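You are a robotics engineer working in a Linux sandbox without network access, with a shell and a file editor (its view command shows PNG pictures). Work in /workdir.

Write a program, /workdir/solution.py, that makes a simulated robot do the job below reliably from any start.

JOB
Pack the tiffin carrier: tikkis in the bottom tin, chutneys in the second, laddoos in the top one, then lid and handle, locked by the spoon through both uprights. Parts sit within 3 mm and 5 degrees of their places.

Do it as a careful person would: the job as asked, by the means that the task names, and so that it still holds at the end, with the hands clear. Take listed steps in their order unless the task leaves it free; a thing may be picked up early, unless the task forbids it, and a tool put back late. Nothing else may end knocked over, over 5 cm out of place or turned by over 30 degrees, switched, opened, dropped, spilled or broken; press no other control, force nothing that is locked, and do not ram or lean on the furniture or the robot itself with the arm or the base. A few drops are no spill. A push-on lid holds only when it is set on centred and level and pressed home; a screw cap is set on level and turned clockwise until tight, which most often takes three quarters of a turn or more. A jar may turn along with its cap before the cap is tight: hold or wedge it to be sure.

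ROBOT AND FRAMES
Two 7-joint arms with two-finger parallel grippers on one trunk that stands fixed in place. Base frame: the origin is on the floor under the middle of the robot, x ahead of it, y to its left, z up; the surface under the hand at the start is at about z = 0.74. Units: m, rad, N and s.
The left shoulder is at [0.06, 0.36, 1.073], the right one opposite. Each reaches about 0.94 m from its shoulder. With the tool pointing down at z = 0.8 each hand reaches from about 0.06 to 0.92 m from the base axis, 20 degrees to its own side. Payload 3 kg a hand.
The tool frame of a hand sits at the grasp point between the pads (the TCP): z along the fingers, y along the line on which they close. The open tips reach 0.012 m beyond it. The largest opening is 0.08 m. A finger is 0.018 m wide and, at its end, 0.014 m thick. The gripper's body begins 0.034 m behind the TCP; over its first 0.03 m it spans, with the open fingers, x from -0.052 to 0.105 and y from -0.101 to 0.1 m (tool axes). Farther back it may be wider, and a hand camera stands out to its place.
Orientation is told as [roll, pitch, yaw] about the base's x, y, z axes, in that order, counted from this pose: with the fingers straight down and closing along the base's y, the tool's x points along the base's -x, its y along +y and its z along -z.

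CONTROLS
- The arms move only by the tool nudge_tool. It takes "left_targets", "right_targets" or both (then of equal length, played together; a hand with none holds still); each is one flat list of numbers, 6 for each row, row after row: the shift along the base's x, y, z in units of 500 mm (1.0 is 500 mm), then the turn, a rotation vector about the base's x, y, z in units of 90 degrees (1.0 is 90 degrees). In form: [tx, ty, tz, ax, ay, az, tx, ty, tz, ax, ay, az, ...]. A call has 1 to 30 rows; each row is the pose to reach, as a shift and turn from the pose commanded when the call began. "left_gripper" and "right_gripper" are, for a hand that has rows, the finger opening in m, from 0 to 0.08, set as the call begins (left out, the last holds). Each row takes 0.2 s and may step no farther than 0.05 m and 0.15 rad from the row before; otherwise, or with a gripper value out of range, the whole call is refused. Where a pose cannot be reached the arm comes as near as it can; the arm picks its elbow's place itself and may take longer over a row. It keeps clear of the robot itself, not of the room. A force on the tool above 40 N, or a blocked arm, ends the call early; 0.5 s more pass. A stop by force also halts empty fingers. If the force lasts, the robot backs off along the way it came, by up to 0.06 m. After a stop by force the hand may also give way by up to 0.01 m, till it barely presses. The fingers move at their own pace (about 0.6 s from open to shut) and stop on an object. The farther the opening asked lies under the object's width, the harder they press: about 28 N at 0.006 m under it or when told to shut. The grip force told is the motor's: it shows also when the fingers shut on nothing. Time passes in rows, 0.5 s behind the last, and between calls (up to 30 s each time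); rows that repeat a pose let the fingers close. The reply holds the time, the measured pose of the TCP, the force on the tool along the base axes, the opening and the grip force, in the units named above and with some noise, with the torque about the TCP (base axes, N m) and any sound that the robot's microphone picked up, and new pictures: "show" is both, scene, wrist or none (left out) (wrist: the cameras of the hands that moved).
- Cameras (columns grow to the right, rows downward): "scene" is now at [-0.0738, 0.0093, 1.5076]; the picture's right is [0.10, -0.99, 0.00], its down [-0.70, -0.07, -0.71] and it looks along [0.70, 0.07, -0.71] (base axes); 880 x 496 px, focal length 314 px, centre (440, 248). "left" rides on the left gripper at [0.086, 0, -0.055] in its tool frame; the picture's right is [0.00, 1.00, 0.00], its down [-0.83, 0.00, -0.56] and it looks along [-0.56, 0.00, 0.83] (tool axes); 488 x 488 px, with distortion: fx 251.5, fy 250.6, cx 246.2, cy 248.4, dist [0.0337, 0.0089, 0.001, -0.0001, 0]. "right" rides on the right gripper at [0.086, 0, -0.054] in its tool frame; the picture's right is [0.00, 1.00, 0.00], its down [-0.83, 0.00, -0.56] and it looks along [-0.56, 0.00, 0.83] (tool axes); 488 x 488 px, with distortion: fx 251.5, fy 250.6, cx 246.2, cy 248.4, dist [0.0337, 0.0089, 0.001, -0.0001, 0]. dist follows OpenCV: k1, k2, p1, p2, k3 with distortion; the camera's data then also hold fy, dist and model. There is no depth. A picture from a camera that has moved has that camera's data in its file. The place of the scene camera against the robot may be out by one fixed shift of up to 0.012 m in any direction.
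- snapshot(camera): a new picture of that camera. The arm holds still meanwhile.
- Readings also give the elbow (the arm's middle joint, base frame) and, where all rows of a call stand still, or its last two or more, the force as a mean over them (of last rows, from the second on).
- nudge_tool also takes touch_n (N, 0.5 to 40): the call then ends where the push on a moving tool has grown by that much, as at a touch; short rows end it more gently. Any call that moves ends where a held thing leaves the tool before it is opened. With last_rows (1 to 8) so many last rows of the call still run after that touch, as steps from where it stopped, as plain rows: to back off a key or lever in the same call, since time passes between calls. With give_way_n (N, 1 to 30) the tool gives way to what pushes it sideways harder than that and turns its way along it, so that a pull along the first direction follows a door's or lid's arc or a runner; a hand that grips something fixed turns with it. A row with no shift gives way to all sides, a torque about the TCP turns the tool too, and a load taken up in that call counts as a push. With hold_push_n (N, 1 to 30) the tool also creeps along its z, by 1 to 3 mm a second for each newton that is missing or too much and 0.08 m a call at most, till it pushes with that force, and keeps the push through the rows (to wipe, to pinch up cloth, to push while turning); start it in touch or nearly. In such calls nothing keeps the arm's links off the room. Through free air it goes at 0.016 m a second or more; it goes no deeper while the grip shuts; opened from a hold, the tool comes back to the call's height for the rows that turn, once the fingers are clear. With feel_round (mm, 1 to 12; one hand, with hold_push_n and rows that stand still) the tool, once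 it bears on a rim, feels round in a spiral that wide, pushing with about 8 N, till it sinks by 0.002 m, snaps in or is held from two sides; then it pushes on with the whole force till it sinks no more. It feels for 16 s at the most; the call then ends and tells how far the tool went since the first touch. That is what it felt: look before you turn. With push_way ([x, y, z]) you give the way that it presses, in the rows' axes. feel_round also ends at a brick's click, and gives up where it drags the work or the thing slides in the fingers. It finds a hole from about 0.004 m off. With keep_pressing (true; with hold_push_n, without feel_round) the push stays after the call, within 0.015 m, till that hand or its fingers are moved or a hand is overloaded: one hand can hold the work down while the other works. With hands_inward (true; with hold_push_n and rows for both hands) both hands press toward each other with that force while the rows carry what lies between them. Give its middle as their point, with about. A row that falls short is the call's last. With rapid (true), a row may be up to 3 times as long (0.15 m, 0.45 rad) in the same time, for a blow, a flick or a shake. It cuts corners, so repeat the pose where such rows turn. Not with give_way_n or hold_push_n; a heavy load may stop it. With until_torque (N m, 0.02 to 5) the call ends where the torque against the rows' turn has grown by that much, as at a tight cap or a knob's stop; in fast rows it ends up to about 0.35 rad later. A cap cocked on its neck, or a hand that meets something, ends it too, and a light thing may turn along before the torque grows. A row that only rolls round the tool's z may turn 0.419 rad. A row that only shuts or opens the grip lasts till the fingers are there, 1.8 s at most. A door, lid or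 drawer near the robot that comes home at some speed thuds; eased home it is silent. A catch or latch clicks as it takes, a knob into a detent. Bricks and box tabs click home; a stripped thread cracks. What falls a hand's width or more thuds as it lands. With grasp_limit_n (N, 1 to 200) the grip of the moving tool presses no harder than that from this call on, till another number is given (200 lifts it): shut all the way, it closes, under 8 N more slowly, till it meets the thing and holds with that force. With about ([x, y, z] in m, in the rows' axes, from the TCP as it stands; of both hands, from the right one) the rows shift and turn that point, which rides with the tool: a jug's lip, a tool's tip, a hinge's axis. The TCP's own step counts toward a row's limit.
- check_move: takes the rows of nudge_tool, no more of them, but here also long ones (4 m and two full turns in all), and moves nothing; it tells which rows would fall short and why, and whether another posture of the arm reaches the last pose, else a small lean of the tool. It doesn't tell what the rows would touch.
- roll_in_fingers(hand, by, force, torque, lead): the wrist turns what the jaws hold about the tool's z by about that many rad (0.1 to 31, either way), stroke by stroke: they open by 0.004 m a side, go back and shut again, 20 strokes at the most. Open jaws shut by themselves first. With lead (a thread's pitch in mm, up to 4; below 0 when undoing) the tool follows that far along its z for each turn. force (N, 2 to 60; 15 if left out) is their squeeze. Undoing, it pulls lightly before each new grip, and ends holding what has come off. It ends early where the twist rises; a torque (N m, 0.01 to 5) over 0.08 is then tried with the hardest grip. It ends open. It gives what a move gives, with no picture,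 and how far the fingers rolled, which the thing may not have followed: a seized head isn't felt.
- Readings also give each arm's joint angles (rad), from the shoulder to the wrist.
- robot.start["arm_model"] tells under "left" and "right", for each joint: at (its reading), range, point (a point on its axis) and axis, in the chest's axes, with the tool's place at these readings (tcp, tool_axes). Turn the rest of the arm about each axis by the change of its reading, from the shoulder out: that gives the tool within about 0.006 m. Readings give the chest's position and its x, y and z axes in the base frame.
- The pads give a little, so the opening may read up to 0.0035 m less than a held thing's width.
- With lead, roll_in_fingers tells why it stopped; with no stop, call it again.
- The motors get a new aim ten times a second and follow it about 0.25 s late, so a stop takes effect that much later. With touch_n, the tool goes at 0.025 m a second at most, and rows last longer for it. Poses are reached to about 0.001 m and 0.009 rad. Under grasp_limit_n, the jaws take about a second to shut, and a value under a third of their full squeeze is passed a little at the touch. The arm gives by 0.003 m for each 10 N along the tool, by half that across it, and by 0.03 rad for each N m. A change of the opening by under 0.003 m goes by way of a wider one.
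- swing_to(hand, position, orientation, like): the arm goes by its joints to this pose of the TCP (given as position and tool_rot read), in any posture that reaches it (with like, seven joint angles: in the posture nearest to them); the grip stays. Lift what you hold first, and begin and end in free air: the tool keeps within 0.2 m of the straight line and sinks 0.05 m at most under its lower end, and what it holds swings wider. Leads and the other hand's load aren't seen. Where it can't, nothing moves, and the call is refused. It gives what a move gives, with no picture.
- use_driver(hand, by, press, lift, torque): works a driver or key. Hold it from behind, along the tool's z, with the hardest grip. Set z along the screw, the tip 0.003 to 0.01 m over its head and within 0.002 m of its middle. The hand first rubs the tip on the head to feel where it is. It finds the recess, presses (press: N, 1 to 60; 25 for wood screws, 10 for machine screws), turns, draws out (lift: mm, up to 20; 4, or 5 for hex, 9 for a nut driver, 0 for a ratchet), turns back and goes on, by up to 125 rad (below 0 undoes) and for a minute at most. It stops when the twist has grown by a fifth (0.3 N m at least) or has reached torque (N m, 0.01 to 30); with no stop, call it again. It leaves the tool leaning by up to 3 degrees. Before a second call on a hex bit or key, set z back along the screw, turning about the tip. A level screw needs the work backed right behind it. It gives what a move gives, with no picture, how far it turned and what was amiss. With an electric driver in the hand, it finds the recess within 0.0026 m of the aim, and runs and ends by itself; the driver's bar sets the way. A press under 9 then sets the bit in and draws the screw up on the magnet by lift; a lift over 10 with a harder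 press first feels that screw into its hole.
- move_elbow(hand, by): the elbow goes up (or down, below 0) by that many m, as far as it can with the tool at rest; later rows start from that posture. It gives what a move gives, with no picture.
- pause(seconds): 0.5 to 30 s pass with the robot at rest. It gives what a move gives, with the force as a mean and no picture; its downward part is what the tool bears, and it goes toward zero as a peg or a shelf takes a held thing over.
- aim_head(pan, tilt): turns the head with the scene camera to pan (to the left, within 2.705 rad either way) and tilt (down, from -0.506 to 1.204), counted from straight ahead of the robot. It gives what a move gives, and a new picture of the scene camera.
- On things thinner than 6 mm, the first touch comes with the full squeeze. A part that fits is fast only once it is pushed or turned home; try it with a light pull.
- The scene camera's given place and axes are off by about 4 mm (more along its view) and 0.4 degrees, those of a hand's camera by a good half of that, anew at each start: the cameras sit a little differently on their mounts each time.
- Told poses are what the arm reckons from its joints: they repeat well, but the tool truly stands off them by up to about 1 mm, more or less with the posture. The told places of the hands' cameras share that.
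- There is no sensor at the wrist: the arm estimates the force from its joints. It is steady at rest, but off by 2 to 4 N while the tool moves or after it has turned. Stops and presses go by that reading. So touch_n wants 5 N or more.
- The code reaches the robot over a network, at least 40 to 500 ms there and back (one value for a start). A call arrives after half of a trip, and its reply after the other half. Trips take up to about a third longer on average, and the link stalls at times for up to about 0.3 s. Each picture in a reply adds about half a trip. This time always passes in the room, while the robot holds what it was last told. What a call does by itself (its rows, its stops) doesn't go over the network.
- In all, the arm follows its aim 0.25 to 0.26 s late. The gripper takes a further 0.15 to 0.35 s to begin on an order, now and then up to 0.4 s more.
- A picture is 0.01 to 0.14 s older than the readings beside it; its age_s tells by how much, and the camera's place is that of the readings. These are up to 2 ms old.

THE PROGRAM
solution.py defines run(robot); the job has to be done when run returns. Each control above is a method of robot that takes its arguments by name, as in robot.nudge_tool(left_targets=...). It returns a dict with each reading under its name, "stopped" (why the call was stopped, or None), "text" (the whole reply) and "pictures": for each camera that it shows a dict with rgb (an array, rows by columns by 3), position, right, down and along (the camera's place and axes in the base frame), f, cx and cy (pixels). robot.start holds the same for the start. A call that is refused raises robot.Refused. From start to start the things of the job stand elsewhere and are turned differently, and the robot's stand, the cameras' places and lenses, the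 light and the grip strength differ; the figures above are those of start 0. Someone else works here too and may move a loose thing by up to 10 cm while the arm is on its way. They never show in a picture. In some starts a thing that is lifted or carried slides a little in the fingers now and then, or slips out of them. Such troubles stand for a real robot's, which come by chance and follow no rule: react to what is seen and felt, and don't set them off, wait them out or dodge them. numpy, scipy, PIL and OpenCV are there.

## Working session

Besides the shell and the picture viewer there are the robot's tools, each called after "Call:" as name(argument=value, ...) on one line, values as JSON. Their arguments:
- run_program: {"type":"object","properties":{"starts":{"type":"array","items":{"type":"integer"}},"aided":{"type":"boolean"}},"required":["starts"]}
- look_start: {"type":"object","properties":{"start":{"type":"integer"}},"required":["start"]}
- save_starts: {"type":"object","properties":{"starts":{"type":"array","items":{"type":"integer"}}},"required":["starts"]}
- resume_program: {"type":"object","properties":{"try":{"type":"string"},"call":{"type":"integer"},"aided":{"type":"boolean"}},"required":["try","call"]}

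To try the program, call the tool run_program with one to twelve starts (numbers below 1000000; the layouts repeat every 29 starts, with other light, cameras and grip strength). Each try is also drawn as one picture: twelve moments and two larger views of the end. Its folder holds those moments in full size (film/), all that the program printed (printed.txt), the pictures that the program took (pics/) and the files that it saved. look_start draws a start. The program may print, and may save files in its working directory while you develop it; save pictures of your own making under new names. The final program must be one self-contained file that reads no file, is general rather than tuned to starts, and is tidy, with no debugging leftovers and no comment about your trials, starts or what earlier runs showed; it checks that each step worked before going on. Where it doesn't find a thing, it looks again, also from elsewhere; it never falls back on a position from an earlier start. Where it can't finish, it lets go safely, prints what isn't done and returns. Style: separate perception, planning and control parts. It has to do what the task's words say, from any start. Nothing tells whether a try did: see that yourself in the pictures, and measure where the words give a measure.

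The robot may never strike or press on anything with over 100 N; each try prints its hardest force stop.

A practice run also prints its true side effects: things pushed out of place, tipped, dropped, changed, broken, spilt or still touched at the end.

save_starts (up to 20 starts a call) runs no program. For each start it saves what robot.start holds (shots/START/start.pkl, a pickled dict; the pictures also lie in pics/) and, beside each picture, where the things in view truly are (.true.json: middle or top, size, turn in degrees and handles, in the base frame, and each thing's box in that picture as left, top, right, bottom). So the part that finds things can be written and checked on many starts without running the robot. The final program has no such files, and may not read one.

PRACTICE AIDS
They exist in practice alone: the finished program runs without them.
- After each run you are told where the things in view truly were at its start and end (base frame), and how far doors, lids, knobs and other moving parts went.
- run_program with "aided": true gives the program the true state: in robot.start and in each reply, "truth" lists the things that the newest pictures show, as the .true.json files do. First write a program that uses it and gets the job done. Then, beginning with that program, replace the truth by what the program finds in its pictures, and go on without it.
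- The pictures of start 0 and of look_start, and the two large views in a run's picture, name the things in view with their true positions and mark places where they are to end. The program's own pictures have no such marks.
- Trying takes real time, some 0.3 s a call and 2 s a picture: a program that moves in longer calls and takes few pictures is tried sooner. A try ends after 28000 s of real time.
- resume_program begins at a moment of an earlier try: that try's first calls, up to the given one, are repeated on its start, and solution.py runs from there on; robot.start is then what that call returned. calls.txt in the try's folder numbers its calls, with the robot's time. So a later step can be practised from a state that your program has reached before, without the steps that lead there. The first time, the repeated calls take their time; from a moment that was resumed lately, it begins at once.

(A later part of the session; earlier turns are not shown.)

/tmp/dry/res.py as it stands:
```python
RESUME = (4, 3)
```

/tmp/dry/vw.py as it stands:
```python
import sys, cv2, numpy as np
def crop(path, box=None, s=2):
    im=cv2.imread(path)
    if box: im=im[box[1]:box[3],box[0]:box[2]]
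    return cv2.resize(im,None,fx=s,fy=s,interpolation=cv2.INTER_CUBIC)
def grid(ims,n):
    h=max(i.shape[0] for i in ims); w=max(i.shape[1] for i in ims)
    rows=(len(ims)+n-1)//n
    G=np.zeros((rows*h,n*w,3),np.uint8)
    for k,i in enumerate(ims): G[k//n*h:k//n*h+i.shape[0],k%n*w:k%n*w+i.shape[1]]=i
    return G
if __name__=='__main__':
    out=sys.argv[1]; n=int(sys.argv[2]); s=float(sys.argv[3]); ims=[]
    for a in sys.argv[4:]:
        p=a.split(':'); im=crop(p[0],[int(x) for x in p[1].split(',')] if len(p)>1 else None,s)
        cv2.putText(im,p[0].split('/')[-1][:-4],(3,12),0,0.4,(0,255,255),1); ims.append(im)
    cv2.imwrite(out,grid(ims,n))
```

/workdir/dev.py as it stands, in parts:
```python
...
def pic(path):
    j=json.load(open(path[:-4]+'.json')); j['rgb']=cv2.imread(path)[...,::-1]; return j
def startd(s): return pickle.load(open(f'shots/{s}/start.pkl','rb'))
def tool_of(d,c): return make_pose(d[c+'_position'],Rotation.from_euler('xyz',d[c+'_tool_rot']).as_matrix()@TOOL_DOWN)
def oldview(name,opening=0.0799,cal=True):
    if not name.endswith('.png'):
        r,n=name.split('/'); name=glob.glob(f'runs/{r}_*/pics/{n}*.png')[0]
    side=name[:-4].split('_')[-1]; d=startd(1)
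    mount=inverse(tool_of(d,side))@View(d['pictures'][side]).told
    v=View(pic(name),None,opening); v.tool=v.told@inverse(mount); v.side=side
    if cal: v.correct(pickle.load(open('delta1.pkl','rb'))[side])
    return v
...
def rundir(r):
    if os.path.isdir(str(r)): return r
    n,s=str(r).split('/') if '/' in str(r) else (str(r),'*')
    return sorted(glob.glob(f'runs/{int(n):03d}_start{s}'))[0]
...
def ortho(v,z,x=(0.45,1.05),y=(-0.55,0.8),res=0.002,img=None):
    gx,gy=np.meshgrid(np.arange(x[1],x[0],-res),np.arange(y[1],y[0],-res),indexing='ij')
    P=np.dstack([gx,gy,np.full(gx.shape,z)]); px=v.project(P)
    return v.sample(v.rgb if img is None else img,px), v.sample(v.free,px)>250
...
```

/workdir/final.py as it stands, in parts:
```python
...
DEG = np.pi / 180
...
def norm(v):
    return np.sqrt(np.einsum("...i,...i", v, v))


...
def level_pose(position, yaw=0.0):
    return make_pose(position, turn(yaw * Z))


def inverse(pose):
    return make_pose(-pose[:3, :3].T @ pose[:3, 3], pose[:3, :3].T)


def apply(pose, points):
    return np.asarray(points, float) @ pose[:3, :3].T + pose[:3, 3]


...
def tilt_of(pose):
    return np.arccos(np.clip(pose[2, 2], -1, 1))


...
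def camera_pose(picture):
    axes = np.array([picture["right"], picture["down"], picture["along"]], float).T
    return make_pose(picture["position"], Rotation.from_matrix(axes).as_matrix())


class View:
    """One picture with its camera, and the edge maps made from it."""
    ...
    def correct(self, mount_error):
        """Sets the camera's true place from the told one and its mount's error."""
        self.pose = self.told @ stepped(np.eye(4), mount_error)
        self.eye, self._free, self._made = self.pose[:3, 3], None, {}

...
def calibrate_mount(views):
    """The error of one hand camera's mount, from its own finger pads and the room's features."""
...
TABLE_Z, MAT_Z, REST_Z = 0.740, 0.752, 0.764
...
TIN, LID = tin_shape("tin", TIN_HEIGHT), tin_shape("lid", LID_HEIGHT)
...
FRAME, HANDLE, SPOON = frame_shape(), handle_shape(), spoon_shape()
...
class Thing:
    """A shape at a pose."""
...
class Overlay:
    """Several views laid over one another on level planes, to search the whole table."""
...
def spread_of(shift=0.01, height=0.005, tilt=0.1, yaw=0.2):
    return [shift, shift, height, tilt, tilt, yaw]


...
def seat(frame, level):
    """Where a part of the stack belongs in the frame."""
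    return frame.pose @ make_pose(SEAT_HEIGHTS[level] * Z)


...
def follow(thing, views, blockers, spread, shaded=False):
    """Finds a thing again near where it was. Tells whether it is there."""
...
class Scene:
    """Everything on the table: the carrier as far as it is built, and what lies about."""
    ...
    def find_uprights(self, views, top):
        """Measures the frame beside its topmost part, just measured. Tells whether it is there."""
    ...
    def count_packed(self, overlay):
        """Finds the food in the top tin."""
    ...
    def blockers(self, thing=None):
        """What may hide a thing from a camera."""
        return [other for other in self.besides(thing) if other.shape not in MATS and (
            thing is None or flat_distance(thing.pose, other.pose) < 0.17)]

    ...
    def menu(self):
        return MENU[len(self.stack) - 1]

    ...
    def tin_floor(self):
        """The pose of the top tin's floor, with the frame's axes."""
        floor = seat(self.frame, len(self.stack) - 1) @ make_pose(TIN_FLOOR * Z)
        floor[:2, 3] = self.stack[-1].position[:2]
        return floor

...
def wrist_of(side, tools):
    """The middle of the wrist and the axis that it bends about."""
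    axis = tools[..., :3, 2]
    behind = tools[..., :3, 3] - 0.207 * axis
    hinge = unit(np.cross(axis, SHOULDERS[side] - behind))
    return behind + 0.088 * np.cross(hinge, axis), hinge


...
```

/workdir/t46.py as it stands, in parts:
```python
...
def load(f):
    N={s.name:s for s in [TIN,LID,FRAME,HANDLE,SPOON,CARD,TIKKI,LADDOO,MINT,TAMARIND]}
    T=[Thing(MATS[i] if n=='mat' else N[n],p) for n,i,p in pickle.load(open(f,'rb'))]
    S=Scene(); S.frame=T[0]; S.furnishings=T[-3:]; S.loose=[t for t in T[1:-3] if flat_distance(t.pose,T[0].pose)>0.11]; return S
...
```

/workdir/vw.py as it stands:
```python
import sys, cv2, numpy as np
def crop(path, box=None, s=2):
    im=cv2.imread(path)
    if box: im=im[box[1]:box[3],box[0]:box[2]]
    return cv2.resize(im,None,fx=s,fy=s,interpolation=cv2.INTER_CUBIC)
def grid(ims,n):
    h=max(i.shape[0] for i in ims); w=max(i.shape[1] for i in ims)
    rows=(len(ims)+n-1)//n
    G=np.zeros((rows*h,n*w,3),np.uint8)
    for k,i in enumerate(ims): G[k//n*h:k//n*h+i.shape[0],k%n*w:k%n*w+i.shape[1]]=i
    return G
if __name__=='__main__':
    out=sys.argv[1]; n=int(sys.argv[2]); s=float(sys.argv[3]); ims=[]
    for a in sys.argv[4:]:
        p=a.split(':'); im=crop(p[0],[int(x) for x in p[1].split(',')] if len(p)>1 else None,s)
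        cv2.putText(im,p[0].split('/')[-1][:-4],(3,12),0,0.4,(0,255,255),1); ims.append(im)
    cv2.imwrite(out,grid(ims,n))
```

```bash
cd /workdir && cat > chk.py <<'E'
"""food places from a run's saved pictures: chk.py RUN start:x,y,yaw ..."""
from dev import *
import sys, builtins
lib.print=lambda *a,**k:None
run=sys.argv[1]; ims=[]
d0=startd(1)
for a in sys.argv[2:]:
    st,xy=a.split(':'); x,y,yaw=map(float,xy.split(',')); d=rundir(f'{run}/{st}')
    files=sorted([f for f in glob.glob(d+'/pics/*.png') if 'scene' not in f],key=lambda p:int(os.path.basename(p).split('_')[0]))
    side=lambda f:f[:-4].split('_')[-1]
    def mk(f):
        c=side(f); mount=inverse(tool_of(d0,c))@camera_pose(d0['pictures'][c]); p=pic(f)
        return View(p,camera_pose(p)@inverse(mount),0.0799)
    err={c:calibrate_mount([mk(f) for f in [f for f in files if side(f)==c][1:6]]) for c in('left','right')}
    out=[]
    for level in(1,2,3):
        S=Scene(); S.frame=Thing(FRAME,level_pose((x,y,TABLE_Z),yaw*DEG)); S.stack=[Thing(TIN,seat(S.frame,k)) for k in range(level)]
        target=seat(S.frame,level)[:3,3]; best=None
        for k,f in enumerate(files[1:-1],1):
            j=json.load(open(f[:-4]+'.json')); v=np.array(j['position'])-target
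            if abs(norm(v)-0.22)<0.006 and abs(np.arcsin(v[2]/norm(v))/DEG-80)<2 and side(files[k-1])==side(f)==side(files[k+1]): best=k
        if best is None: out.append('no view'); ims.append(np.zeros((260,260,3),np.uint8)); continue
        V=[mk(f) for f in files[best-1:best+2]]
        for v in V: v.correct(err[side(files[best])])
        follow(S.stack[-1],V,S.blockers(S.stack[-1]),spread_of()); S.find_uprights(V,S.stack[-1]); S.count_packed(Overlay(V))
        back=inverse(S.tin_floor()); spots=np.vstack([np.array(p) for p in S.menu().values()])
        out.append(str([round(float(norm(spots-apply(back,f.position)[:2]).min()*1e3),1) if tilt_of(f.pose)<DEG else 'tilted' for f in S.packed]))
        sh=list(S.menu())[0]; z=S.tin_floor()[2,3]+sh.height*(0.5 if level==3 else 1); c=S.tin_floor()[:2,3]
        im=np.ascontiguousarray(ortho(V[1],z,(c[0]-.065,c[0]+.065),(c[1]-.065,c[1]+.065),0.0005)[0][:260,:260,::-1]).astype(np.uint8)
        for p in spots:
            w=apply(S.tin_floor(),(*p,0)); cv2.circle(im,(int((c[1]+.065-w[1])/.0005),int((c[0]+.065-w[0])/.0005)),int((sh.radius+.003)/.0005),(255,0,255),1,cv2.LINE_AA)
        cv2.putText(im,st,(3,14),0,0.5,(0,255,255),1); ims.append(im)
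    builtins.print(st,*out,flush=True)
n=len(ims)//3
cv2.imwrite(f'v/food{run}.png',grid([ims[3*i+l] for l in range(3) for i in range(n)],n))
E
python3 chk.py 40 290:.615,.044,90 291:.613,.127,90 294:.598,.095,90 295:.599,.085,90 296:.635,.036,90 297:.598,.094,87
```

```text
290 [] [] []
291 [] [] []
294 [] [] []
295 [] [] []
296 [] [] []
297 [] [] []
```

View /workdir/v/food40.png

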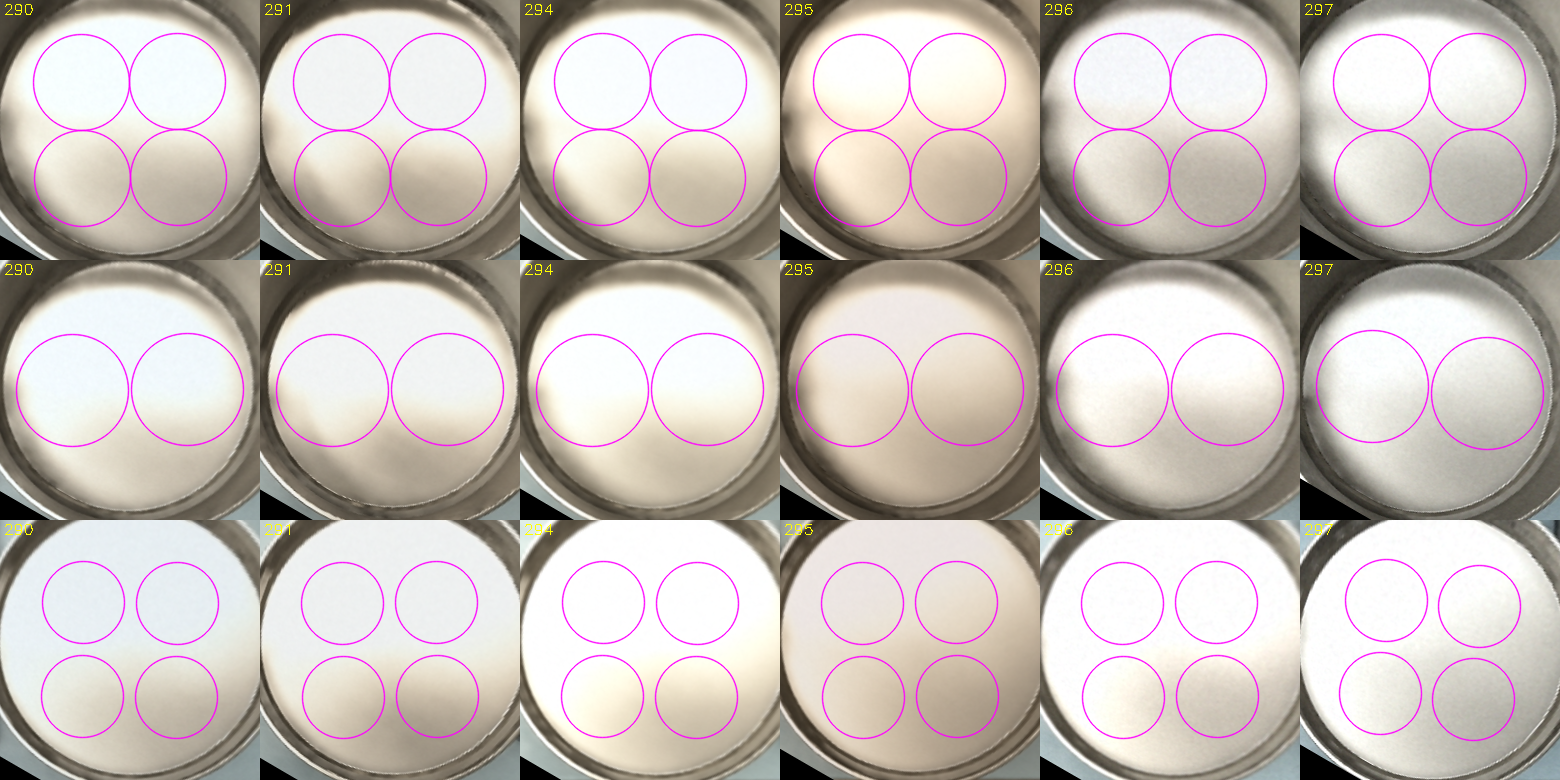

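```bash
cd /workdir && python3 - <<'E'
s=open('chk.py').read()
s=s.replace("side(files[k+1]): best=k","""side(files[k+1]):
                o=ortho(mk(f),target[2]-0.02,(x-.04,x+.04),(y-.04,y+.04),0.002)[0].astype(np.uint8)
                if (cv2.cvtColor(o,cv2.COLOR_RGB2HSV)[...,1]>110).mean()>0.08: best=k""")
open('chk.py','w').write(s)
E
python3 chk.py 40 290:.615,.044,90 291:.613,.127,90 294:.598,.095,90 295:.599,.085,90 296:.635,.036,90 297:.598,.094,87
```

```text
290 [1.4, 1.0, 1.2, 0.9] [1.0, 1.1] [0.5, 2.4, 0.3, 1.7]
291 [0.7, 0.3, 1.1, 1.0] [0.9, 0.4] [0.7, 0.4, 1.9, 1.4]
294 [0.6, 0.6, 0.5, 1.2] [1.1, 1.0] [0.2, 1.5, 1.1, 0.8]
295 [1.0, 1.2, 0.6, 1.4] [1.8, 0.2] [1.2, 0.4, 1.5, 1.0]
296 [0.5, 0.4, 0.4, 0.9] [0.7, 0.4] [1.0, 0.2, 1.9, 1.5]
297 [1.2, 0.6, 0.6, 0.7] [0.3, 2.3] [0.5, 0.8, 1.8, 0.7]
```

View /workdir/v/food40.png

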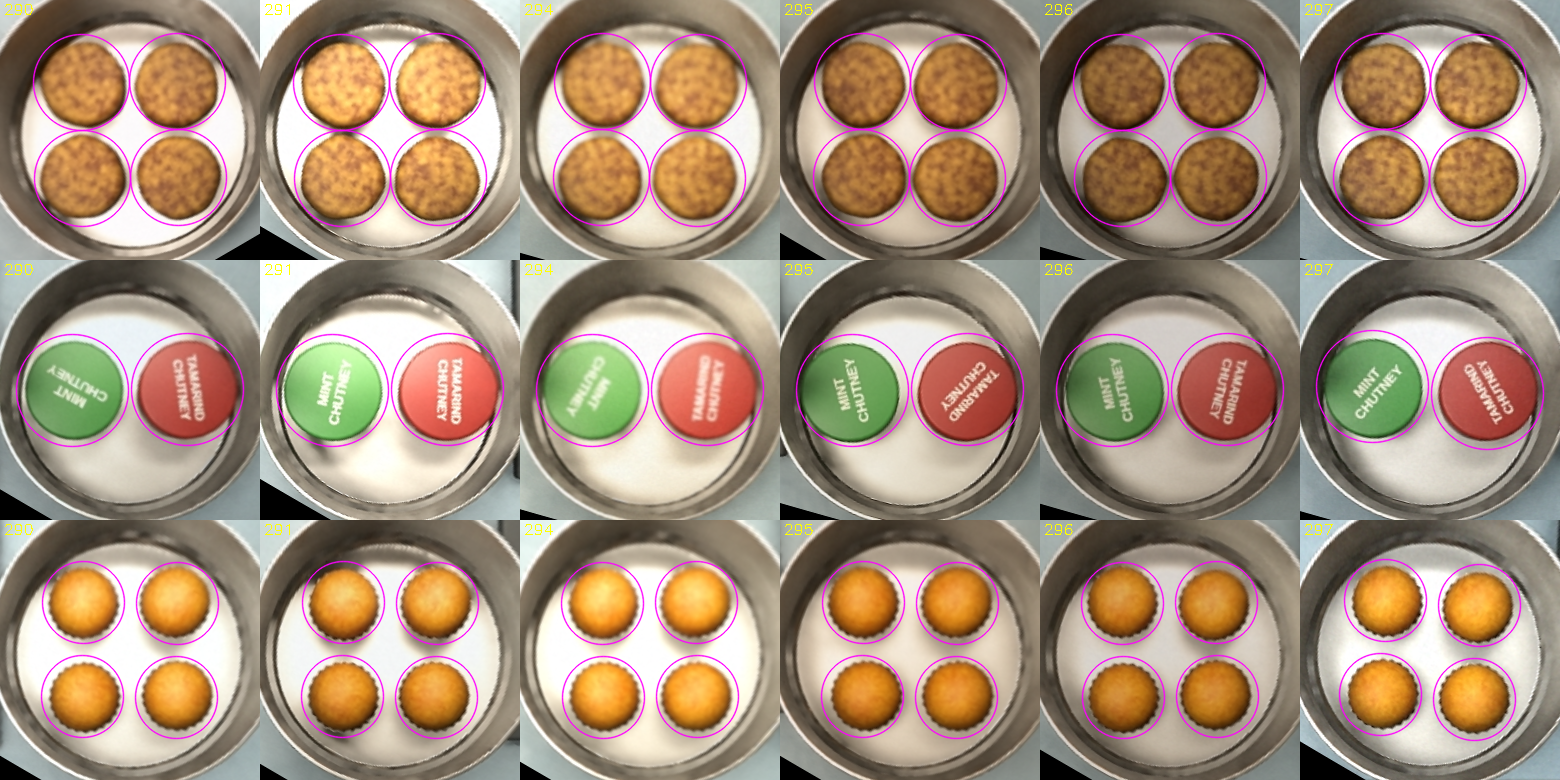

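Call:
run_program(starts=[301,302,303,306,307,309])

```text
start 301: the program ran to its end; ended at 821 s after 393 calls; force stops 0; side effects: none; picture: runs/041_start301/film.png
truly, at the start (base frame, m): tiffin frame middle [0.824, 0.081, 0.824], turned 6.0 degrees; tiffin tin middle [0.616, 0.272, 0.776], turned -93.0 degrees; tiffin tin middle [0.59, 0.499, 0.776], turned 57.0 degrees; tiffin tin middle [0.78, 0.264, 0.776], turned -93.0 degrees; shallow tiffin lid middle [0.862, 0.46, 0.761], turned -136.0 degrees; fried tikki middle [0.592, -0.052, 0.76], turned 90.0 degrees; laddoo middle [0.683, 0.048, 0.757], turned -53.0 degrees; fried tikki middle [0.595, -0.172, 0.76], turned -40.0 degrees; laddoo middle [0.668, -0.172, 0.768], turned -90.0 degrees; fried tikki middle [0.595, -0.248, 0.76], turned 10.0 degrees; laddoo middle [0.668, -0.248, 0.768], turned -90.0 degrees; fried tikki middle [0.572, -0.33, 0.76], turned -106.0 degrees; laddoo middle [0.668, -0.324, 0.768], turned -90.0 degrees; mint chutney middle [0.747, -0.082, 0.768], turned -90.0 degrees; tamarind chutney middle [0.823, -0.057, 0.768], turned 179.0 degrees; carrying handle middle [0.75, -0.255, 0.787], turned -90.0 degrees
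truly, at the end (base frame, m): tiffin frame middle [0.592, 0.094, 0.824], turned 90.0 degrees; tiffin tin middle [0.592, 0.094, 0.851], turned -102.0 degrees; tiffin tin middle [0.592, 0.095, 0.809], turned -30.0 degrees; tiffin tin middle [0.592, 0.095, 0.767], turned -157.0 degrees; shallow tiffin lid middle [0.593, 0.094, 0.878], turned -93.0 degrees; carrying handle middle [0.592, 0.094, 0.91], turned -90.0 degrees; locking spoon middle [0.592, 0.07, 0.889], turned -90.0 degrees; food board middle [0.715, -0.21, 0.752], turned -90.0 degrees; tin board middle [0.702, 0.35, 0.746], turned -93.0 degrees
The carrier is packed and locked.

start 302: the program ran to its end; ended at 931 s after 454 calls; force stops 0; side effects: none; picture: runs/041_start302/film.png
truly, at the start (base frame, m): tiffin frame middle [0.686, 0.027, 0.824], turned 97.0 degrees; tiffin tin middle [0.631, 0.205, 0.776], turned -91.0 degrees; tiffin tin middle [0.648, 0.39, 0.776], turned 126.0 degrees; tiffin tin middle [0.796, 0.202, 0.776], turned -91.0 degrees; shallow tiffin lid middle [0.845, 0.43, 0.761], turned 54.0 degrees; fried tikki middle [0.559, -0.039, 0.748], turned 23.0 degrees; laddoo middle [0.668, -0.146, 0.768], turned -90.0 degrees; fried tikki middle [0.541, -0.228, 0.755], turned 18.0 degrees; laddoo middle [0.672, -0.21, 0.768], turned -33.0 degrees; fried tikki middle [0.595, -0.298, 0.76], turned 10.0 degrees; laddoo middle [0.668, -0.298, 0.768], turned -90.0 degrees; fried tikki middle [0.561, -0.368, 0.76], turned 19.0 degrees; laddoo middle [0.668, -0.374, 0.768], turned -90.0 degrees; mint chutney middle [0.747, -0.132, 0.768], turned -90.0 degrees; tamarind chutney middle [0.865, -0.047, 0.756], turned -134.0 degrees; carrying handle middle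 [0.75, -0.305, 0.787], turned -90.0 degrees
truly, at the end (base frame, m): tiffin frame middle [0.686, 0.027, 0.824], turned 97.0 degrees; tiffin tin middle [0.687, 0.027, 0.809], turned -139.0 degrees; tiffin tin middle [0.687, 0.027, 0.767], turned 56.0 degrees; tiffin tin middle [0.686, 0.027, 0.851], turned -87.0 degrees; shallow tiffin lid middle [0.685, 0.028, 0.878], turned 77.0 degrees; carrying handle middle [0.686, 0.028, 0.91], turned -83.0 degrees; locking spoon middle [0.689, 0.004, 0.889], turned -83.0 degrees; tin board middle [0.715, 0.286, 0.746], turned -91.0 degrees; food board middle [0.715, -0.26, 0.752], turned -90.0 degrees
Trouble: the right arm was stopped in row 5 (right hand): the held thing left the tool; the commanded pose is now the measured one
The carrier is packed and locked.

start 303: the program ran to its end; ended at 906 s after 429 calls; force stops 1, the hardest at 40 N; side effects: none; picture: runs/041_start303/film.png
truly, at the start (base frame, m): tiffin frame middle [0.755, 0.015, 0.824], turned -86.0 degrees; tiffin tin middle [0.64, 0.202, 0.776], turned -89.0 degrees; tiffin tin middle [0.631, 0.431, 0.776], turned -121.0 degrees; tiffin tin middle [0.805, 0.205, 0.776], turned -89.0 degrees; shallow tiffin lid middle [0.881, 0.396, 0.76], turned -152.0 degrees; fried tikki middle [0.542, -0.052, 0.748], turned 48.0 degrees; laddoo middle [0.643, -0.144, 0.768], turned -123.0 degrees; fried tikki middle [0.593, -0.217, 0.76], turned -129.0 degrees; laddoo middle [0.661, -0.235, 0.768], turned -87.0 degrees; fried tikki middle [0.561, -0.314, 0.76], turned -66.0 degrees; laddoo middle [0.628, -0.31, 0.768], turned -81.0 degrees; fried tikki middle [0.547, -0.389, 0.756], turned 125.0 degrees; laddoo middle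 [0.67, -0.386, 0.768], turned -87.0 degrees; mint chutney middle [0.735, -0.14, 0.768], turned -87.0 degrees; tamarind chutney middle [0.817, -0.136, 0.768], turned -87.0 degrees; carrying handle middle [0.748, -0.313, 0.787], turned -87.0 degrees
truly, at the end (base frame, m): tiffin frame middle [0.665, 0.0, 0.824], turned -89.0 degrees; tiffin tin middle [0.665, -0.001, 0.767], turned -146.0 degrees; tiffin tin middle [0.665, 0.0, 0.809], turned 164.0 degrees; tiffin tin middle [0.665, 0.0, 0.851], turned -100.0 degrees; shallow tiffin lid middle [0.665, 0.0, 0.878], turned 117.0 degrees; carrying handle middle [0.665, 0.001, 0.91], turned -89.0 degrees; locking spoon middle [0.665, -0.023, 0.889], turned -89.0 degrees; food board middle [0.71, -0.27, 0.752], turned -87.0 degrees; tin board middle [0.721, 0.286, 0.746], turned -89.0 degrees
Trouble: the right arm was stopped in row 3 (right hand): the force on the tool passed its limit at 40 N (the readings are from after the stop); the commanded pose is now the measured one
The carrier is packed and locked.

start 306: the program ran to its end; ended at 911 s after 438 calls; force stops 0; side effects: none; picture: runs/041_start306/film.png
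truly, at the start (base frame, m): tiffin frame middle [0.723, 0.127, 0.824], turned -90.0 degrees; tiffin tin middle [0.603, 0.315, 0.776], turned 166.0 degrees; tiffin tin middle [0.654, 0.502, 0.776], turned 88.0 degrees; tiffin tin middle [0.802, 0.325, 0.776], turned -90.0 degrees; shallow tiffin lid middle [0.857, 0.553, 0.761], turned 167.0 degrees; fried tikki middle [0.569, -0.041, 0.76], turned -151.0 degrees; laddoo middle [0.642, -0.057, 0.768], turned -77.0 degrees; fried tikki middle [0.589, -0.142, 0.76], turned 77.0 degrees; laddoo middle [0.674, -0.134, 0.768], turned -91.0 degrees; fried tikki middle [0.599, -0.209, 0.76], turned 9.0 degrees; laddoo middle [0.661, -0.201, 0.768], turned 172.0 degrees; fried tikki middle [0.604, -0.313, 0.76], turned 140.0 degrees; laddoo middle [0.693, -0.276, 0.768], turned -81.0 degrees; mint chutney middle [0.755, -0.046, 0.768], turned -91.0 degrees; tamarind chutney middle [0.865, -0.021, 0.768], turned 38.0 degrees; carrying handle middle [0.754, -0.219, 0.787], turned -91.0 degrees
truly, at the end (base frame, m): tiffin frame middle [0.611, 0.084, 0.824], turned -90.0 degrees; tiffin tin middle [0.611, 0.084, 0.851], turned 121.0 degrees; tiffin tin middle [0.612, 0.084, 0.767], turned 4.0 degrees; tiffin tin middle [0.611, 0.085, 0.809], turned -154.0 degrees; shallow tiffin lid middle [0.611, 0.084, 0.878], turned 171.0 degrees; carrying handle middle [0.612, 0.084, 0.91], turned -90.0 degrees; locking spoon middle [0.612, 0.061, 0.889], turned -91.0 degrees; food board middle [0.72, -0.174, 0.752], turned -91.0 degrees
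Trouble: the frame is not where it was
The carrier is packed and locked.

start 307: the program ran to its end; ended at 945 s after 419 calls; force stops 0; side effects: none; picture: runs/041_start307/film.png
truly, at the start (base frame, m): tiffin frame middle [0.606, 0.223, 0.824], turned 164.0 degrees; tiffin tin middle [0.62, 0.437, 0.776], turned -97.0 degrees; tiffin tin middle [0.644, 0.649, 0.776], turned 18.0 degrees; tiffin tin middle [0.784, 0.416, 0.776], turned -97.0 degrees; shallow tiffin lid middle [0.833, 0.577, 0.761], turned 75.0 degrees; fried tikki middle [0.544, 0.089, 0.748], turned 2.0 degrees; laddoo middle [0.69, 0.059, 0.768], turned -92.0 degrees; fried tikki middle [0.607, 0.019, 0.76], turned 133.0 degrees; laddoo middle [0.677, -0.051, 0.768], turned -127.0 degrees; fried tikki middle [0.597, -0.103, 0.76], turned 8.0 degrees; laddoo middle [0.67, -0.105, 0.768], turned -92.0 degrees; fried tikki middle [0.55, -0.184, 0.758], turned 118.0 degrees; laddoo middle [0.668, -0.181, 0.768], turned -92.0 degrees; mint chutney middle [0.769, 0.04, 0.768], turned -7.0 degrees; tamarind chutney middle [0.869, 0.068, 0.768], turned 148.0 degrees; carrying handle middle [0.752, -0.115, 0.787], turned -92.0 degrees
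truly, at the end (base frame, m): tiffin frame middle [0.633, 0.187, 0.824], turned -92.0 degrees; tiffin tin middle [0.633, 0.187, 0.851], turned -157.0 degrees; tiffin tin middle [0.633, 0.187, 0.767], turned -80.0 degrees; tiffin tin middle [0.634, 0.187, 0.809], turned -177.0 degrees; shallow tiffin lid middle [0.633, 0.186, 0.878], turned 102.0 degrees; carrying handle middle [0.633, 0.186, 0.91], turned -92.0 degrees; locking spoon middle [0.631, 0.163, 0.889], turned -92.0 degrees; food board middle [0.719, -0.069, 0.752], turned -92.0 degrees
The carrier is packed and locked.

start 309: the program ran to its end; ended at 830 s after 416 calls; force stops 0; side effects: none; picture: runs/041_start309/film.png
truly, at the start (base frame, m): tiffin frame middle [0.619, 0.182, 0.824], turned 82.0 degrees; tiffin tin middle [0.632, 0.358, 0.776], turned -90.0 degrees; tiffin tin middle [0.605, 0.603, 0.775], turned -158.0 degrees; tiffin tin middle [0.797, 0.358, 0.776], turned -90.0 degrees; shallow tiffin lid middle [0.853, 0.557, 0.761], turned 145.0 degrees; fried tikki middle [0.637, 0.048, 0.76], turned 55.0 degrees; laddoo middle [0.703, 0.005, 0.768], turned -89.0 degrees; fried tikki middle [0.632, -0.072, 0.76], turned -39.0 degrees; laddoo middle [0.705, -0.071, 0.768], turned -89.0 degrees; fried tikki middle [0.598, -0.148, 0.76], turned -143.0 degrees; laddoo middle [0.706, -0.147, 0.768], turned -89.0 degrees; fried tikki middle [0.605, -0.228, 0.76], turned 141.0 degrees; laddoo middle [0.708, -0.223, 0.768], turned -89.0 degrees; mint chutney middle [0.811, 0.012, 0.768], turned 27.0 degrees; tamarind chutney middle [0.797, 0.132, 0.756], turned -101.0 degrees; carrying handle middle [0.789, -0.152, 0.787], turned -89.0 degrees
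truly, at the end (base frame, m): tiffin frame middle [0.619, 0.183, 0.824], turned 82.0 degrees; tiffin tin middle [0.62, 0.184, 0.851], turned -111.0 degrees; tiffin tin middle [0.62, 0.183, 0.767], turned 99.0 degrees; tiffin tin middle [0.619, 0.183, 0.809], turned -170.0 degrees; shallow tiffin lid middle [0.62, 0.183, 0.878], turned 141.0 degrees; carrying handle middle [0.619, 0.183, 0.91], turned -98.0 degrees; locking spoon middle [0.617, 0.159, 0.889], turned -98.0 degrees; food board middle [0.753, -0.108, 0.752], turned -89.0 degrees
Trouble: the right arm was stopped in row 8 (right hand): the held thing left the tool; the commanded pose is now the measured one
The carrier is packed and locked.
```

```bash
cd /workdir && python3 chk.py 41 301:.592,.094,90 302:.686,.027,97 303:.665,0,91 306:.611,.084,90 307:.633,.187,88 309:.619,.183,82; for s in 041_start303 041_start302 041_start309 041_start306 040_start296 040_start291; do echo $s; grep -v "nudge_tool$\|snapshot$\|pause$\|swing_to$" runs/$s/calls.txt | head -5; done
```

```text
301 [0.3, 1.0, 1.3, 0.3] [0.6, 1.4] [1.2, 0.8, 0.4, 0.7]
302 [0.2, 1.2, 1.3, 0.5] [0.9, 1.6] [0.5, 0.5, 0.8, 1.4]
303 [0.7, 0.7, 0.8, 0.2] [2.0, 0.6] [1.2, 1.0, 1.6, 1.5]
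306 [1.4, 0.3, 0.3, 0.4] [0.2, 0.3] [1.6, 0.9, 1.0, 0.1]
307 [0.8, 0.3, 0.1, 1.1] [1.3, 1.0] [0.6, 0.9, 1.1, 0.7]
309 [0.7, 1.0, 0.6, 1.0] [1.1, 1.8] no view
041_start303
041_start302
041_start309
041_start306
040_start296
040_start291
```

View /workdir/v/food41.png

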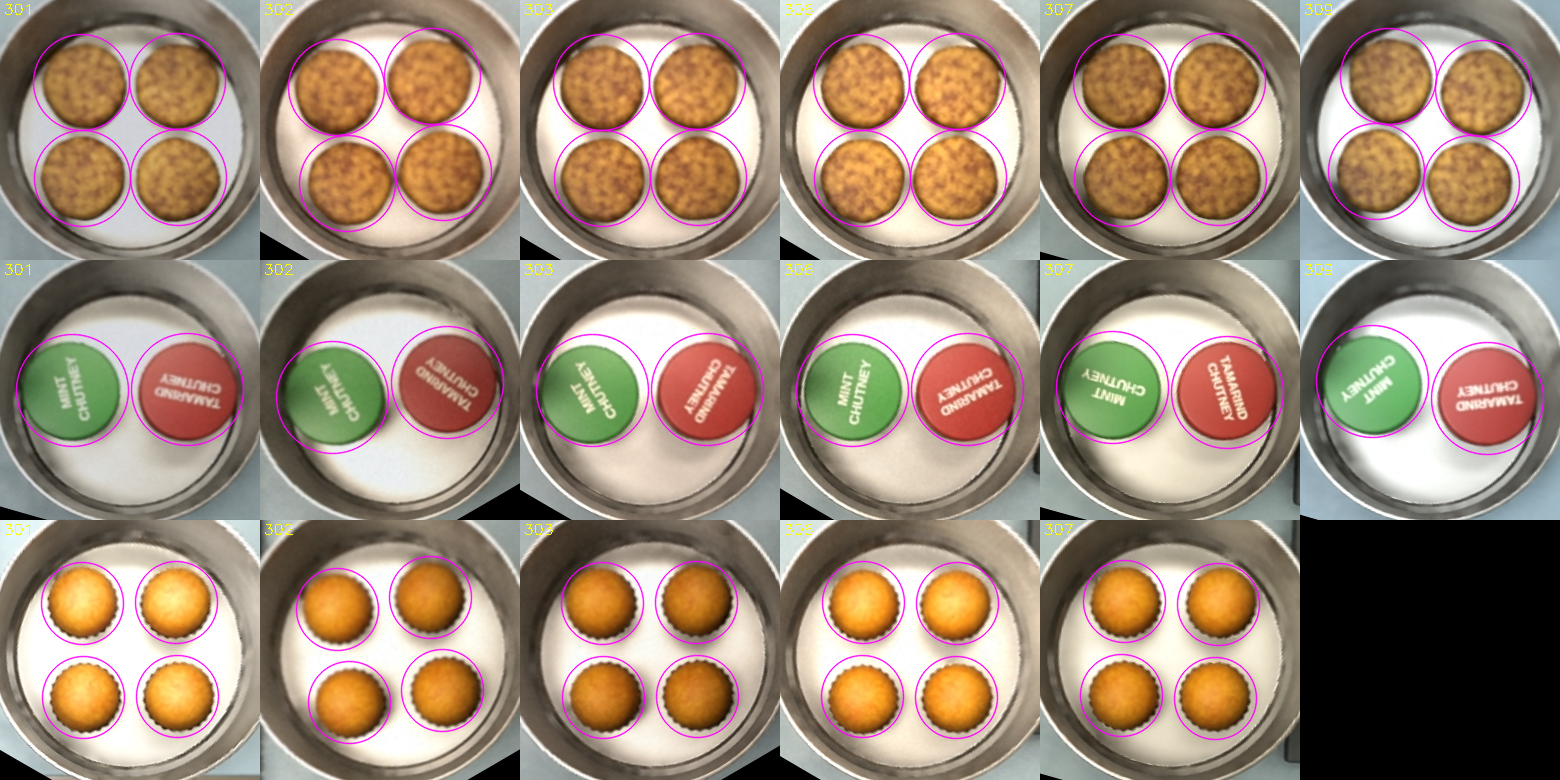

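```bash
cd /workdir && sed -i 's/abs(norm(v)-0.22)<0.006 and abs(np.arcsin(v\[2\]\/norm(v))\/DEG-80)<2/0.214<norm(v)<0.33 and abs(np.arcsin(v[2]\/norm(v))\/DEG-80+160*(norm(v)-0.22))<2/' chk.py && cp v/food41.png v/food41_all.png && python3 chk.py 41 309:.619,.183,82
cat > sv.py <<'E'
from dev import *
import sys
ims=[]
for r in sys.argv[1:]:
    d=rundir(r)
    files=sorted([f for f in glob.glob(d+'/pics/*.png') if 'scene' not in f],key=lambda p:int(os.path.basename(p).split('_')[0]))
    P=[np.array(json.load(open(f[:-4]+'.json'))['position']) for f in files]
    ks=[k for k,p in enumerate(P) if k>5 and norm(p-P[2])<0.004]
    print(r,[os.path.basename(files[k]) for k in ks])
    for k in ks:
        for j in range(k-4,k):
            im=cv2.resize(cv2.imread(files[j]),(340,340)); cv2.putText(im,r+' '+os.path.basename(files[j])[:-4],(3,14),0,0.5,(0,0,255),1); ims.append(im)
cv2.imwrite('v/sv.png',grid(ims,4))
E
python3 sv.py 41/303 41/306 41/302 41/309 40/296 40/291
```

```text
309 [] [1.1, 1.8] [1.0, 1.4, 0.9, 1.6]
41/303 ['084_left.png']
41/306 ['045_left.png']
41/302 ['314_left.png']
41/309 ['079_left.png']
40/296 ['180_left.png']
40/291 ['110_left.png']
```

View /workdir/v/sv.png

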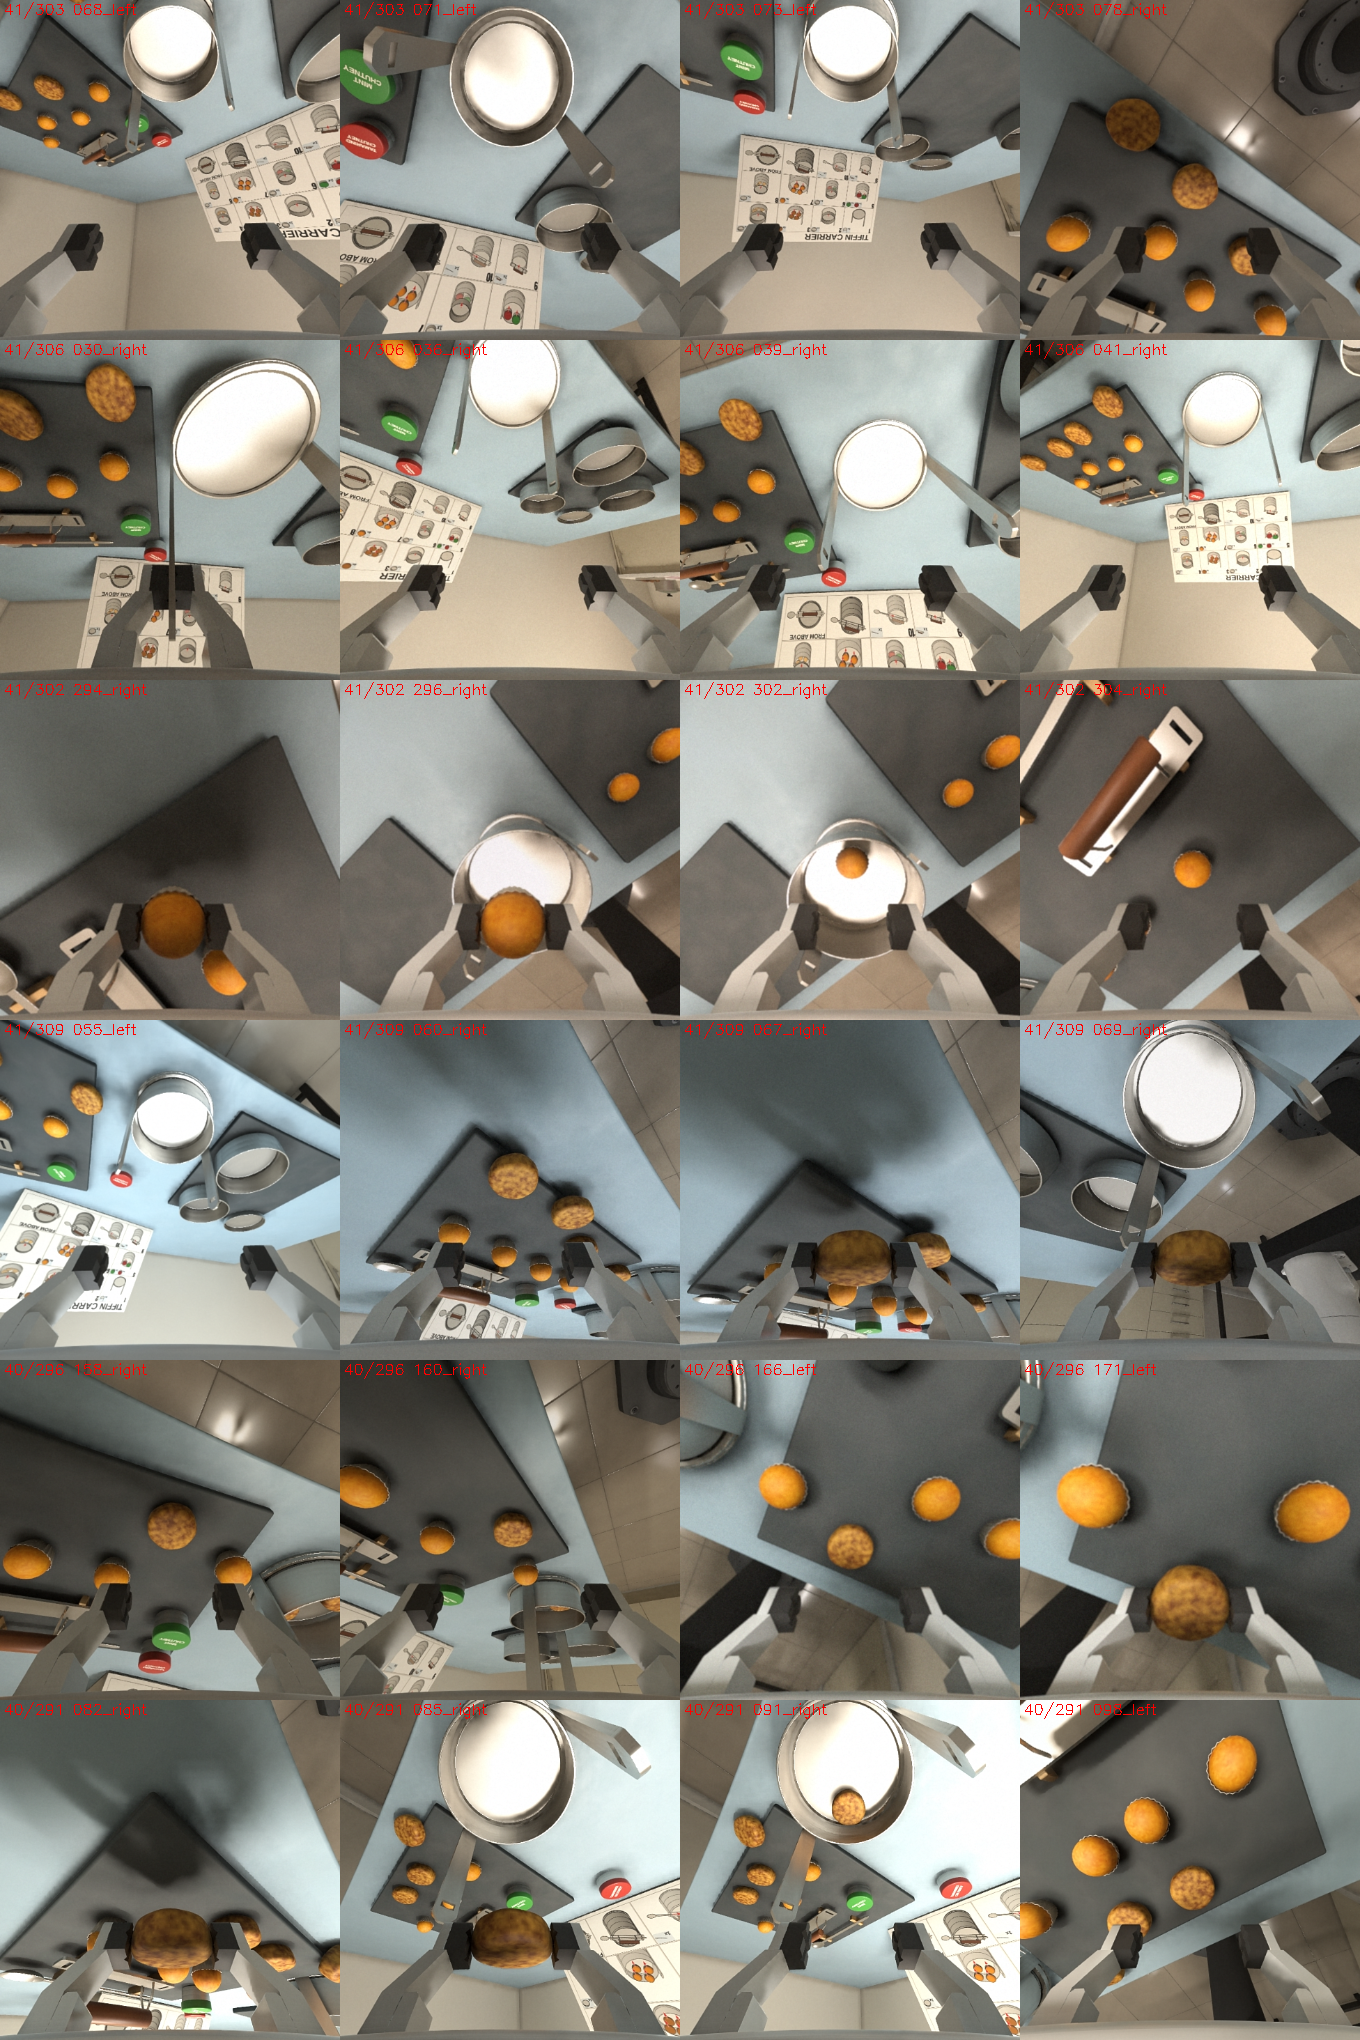

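```bash
cd /workdir && sed -n 56,78p runs/041_start303/calls.txt | tr '\n' ';'; echo; ls runs/041_start303/pics | grep png | sed -n 24,48p | tr '\n' ' '; ls runs/041_start303/film; cat rec.py res.py; python3 - <<'E'
from dev import *
d0=startd(1); f='runs/041_start303/pics/078_right.png'; p=pic(f)
mount=inverse(tool_of(d0,'right'))@camera_pose(d0['pictures']['right']); T=camera_pose(p)@inverse(mount); print(T, wrist_of('right',T))
fs=sorted(glob.glob('runs/041_start303/pics/*right.png'))
fs=[f for f in fs if int(os.path.basename(f)[:3]) in (3,4,78,85,86)]
cv2.imwrite('v/a.png',grid([cv2.imread(f) for f in fs],3)); print(fs)
E
```

```text
56 122.9 s snapshot;57 125.6 s nudge_tool;58 125.7 s snapshot;59 136.8 s nudge_tool;60 138.3 s swing_to;61 141.5 s nudge_tool;62 141.6 s snapshot;63 143.1 s nudge_tool;64 145.6 s nudge_tool;65 149.6 s nudge_tool;66 152.8 s nudge_tool;67 152.9 s snapshot;68 153.1 s snapshot;69 155.6 s nudge_tool;70 155.7 s snapshot;71 155.9 s snapshot;72 158.1 s nudge_tool;73 158.3 s snapshot;74 158.4 s snapshot;75 160.7 s nudge_tool;76 160.8 s snapshot;77 161.0 s snapshot;78 163.5 s nudge_tool;
068_left.png 071_left.png 073_left.png 078_right.png 084_left.png 085_right.png 088_left.png 089_right.png 091_left.png 092_right.png 094_left.png 095_right.png 097_left.png 098_right.png 103_right.png 105_right.png 107_right.png 110_right.png 115_right.png 119_right.png 124_right.png 129_right.png 134_right.png 137_right.png 142_right.png 00_0s.png
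01_52s.png
02_79s.png
03_110s.png
04_146s.png
05_217s.png
06_291s.png
07_367s.png
08_456s.png
09_600s.png
10_740s.png
11_906s.png


# ---- development recorder
import pickle as _pickle
_run = run
class _Rec:
    def __init__(s, robot):
        s._r = robot; s.Refused = robot.Refused; s.start = robot.start
        if len(s.start.get("pictures") or {}) < 3:
            s.start = robot.nudge_tool(left_targets=[0] * 6, right_targets=[0] * 6, show="wrist")
        s.log = [("start", {}, s._strip(s.start))]
    def _strip(s, rep):
        rep = dict(rep)
        rep["pictures"] = {c: {k: v for k, v in p.items() if k != "rgb"} for c, p in (rep.get("pictures") or {}).items()}
        return rep
    def __getattr__(s, name):
        f = getattr(s._r, name)
        def g(**kw):
            try:
                rep = f(**kw)
            except s._r.Refused as e:
                s.log.append((name, kw, {"refused": str(e)})); raise
            s.log.append((name, kw, s._strip(rep))); return rep
        return g
def run(robot):
    import builtins
    r = _Rec(robot)
    globals()["print"] = lambda *a, **k: builtins.print(f"[{len(r.log)-1}]", *a, **k)
    try:
        _run(r)
    except Exception:
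        builtins.print(__import__("traceback").format_exc())
    finally:
        _pickle.dump(r.log, open("log.pkl", "wb"))
        builtins.print(" " * 2200)
def _prepare(job):
    """dev: when resuming, set the stack from the truth"""
    r = job.rig.robot
    if r.start["clock"] < 1: return
    import os, json
    level, filled = RESUME
    job.scene.frame = Thing(FRAME, level_pose((0.6, 0.1, TABLE_Z), 90 * DEG))
    job.scene.stack = [Thing(STACK[k], seat(job.scene.frame, k)) for k in range(level)]
    job.filled = filled
    for arm in job.rig.arms.values():
        if arm.opening < 0.01: arm.fingers(0.012)
        if arm.aim[2, 3] < 0.96: arm.go(shifted(arm.aim, (0.96 - arm.aim[2, 3]) * Z))
    for arm in job.rig.arms.values():
        arm.go(rest_poses([])[arm.side], opening=0.08); arm.straighten()
RESUME = (0, 0)
SEED, PATIENCE = 3, 3
DROPS = {"frame": (0.2, 1, 5, 25), "tin": (0.3, 2, 5, 33), "lid": (0.6, 1, 5, 30), "tikki": (0.3, 2, 14, 32), "laddoo": (0.4, 3, 14, 32), "chutney": (0.7, 2, 12, 32), "handle": (0.9, 2, 3, 20), "spoon": (0.8, 3, 2, 18)}
[[-0.7847 -0.5874 -0.1979  0.5626]
 [-0.5703  0.8093 -0.1405 -0.3155]
 [ 0.2427  0.0026 -0.9701  0.8409]
 [ 0.      0.      0.      1.    ]] (array([ 0.5182, -0.2963,  1.0606]), array([-0.1398,  0.9836, -0.114 ]))
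['runs/041_start303/pics/003_right.png', 'runs/041_start303/pics/078_right.png', 'runs/041_start303/pics/085_right.png']
```

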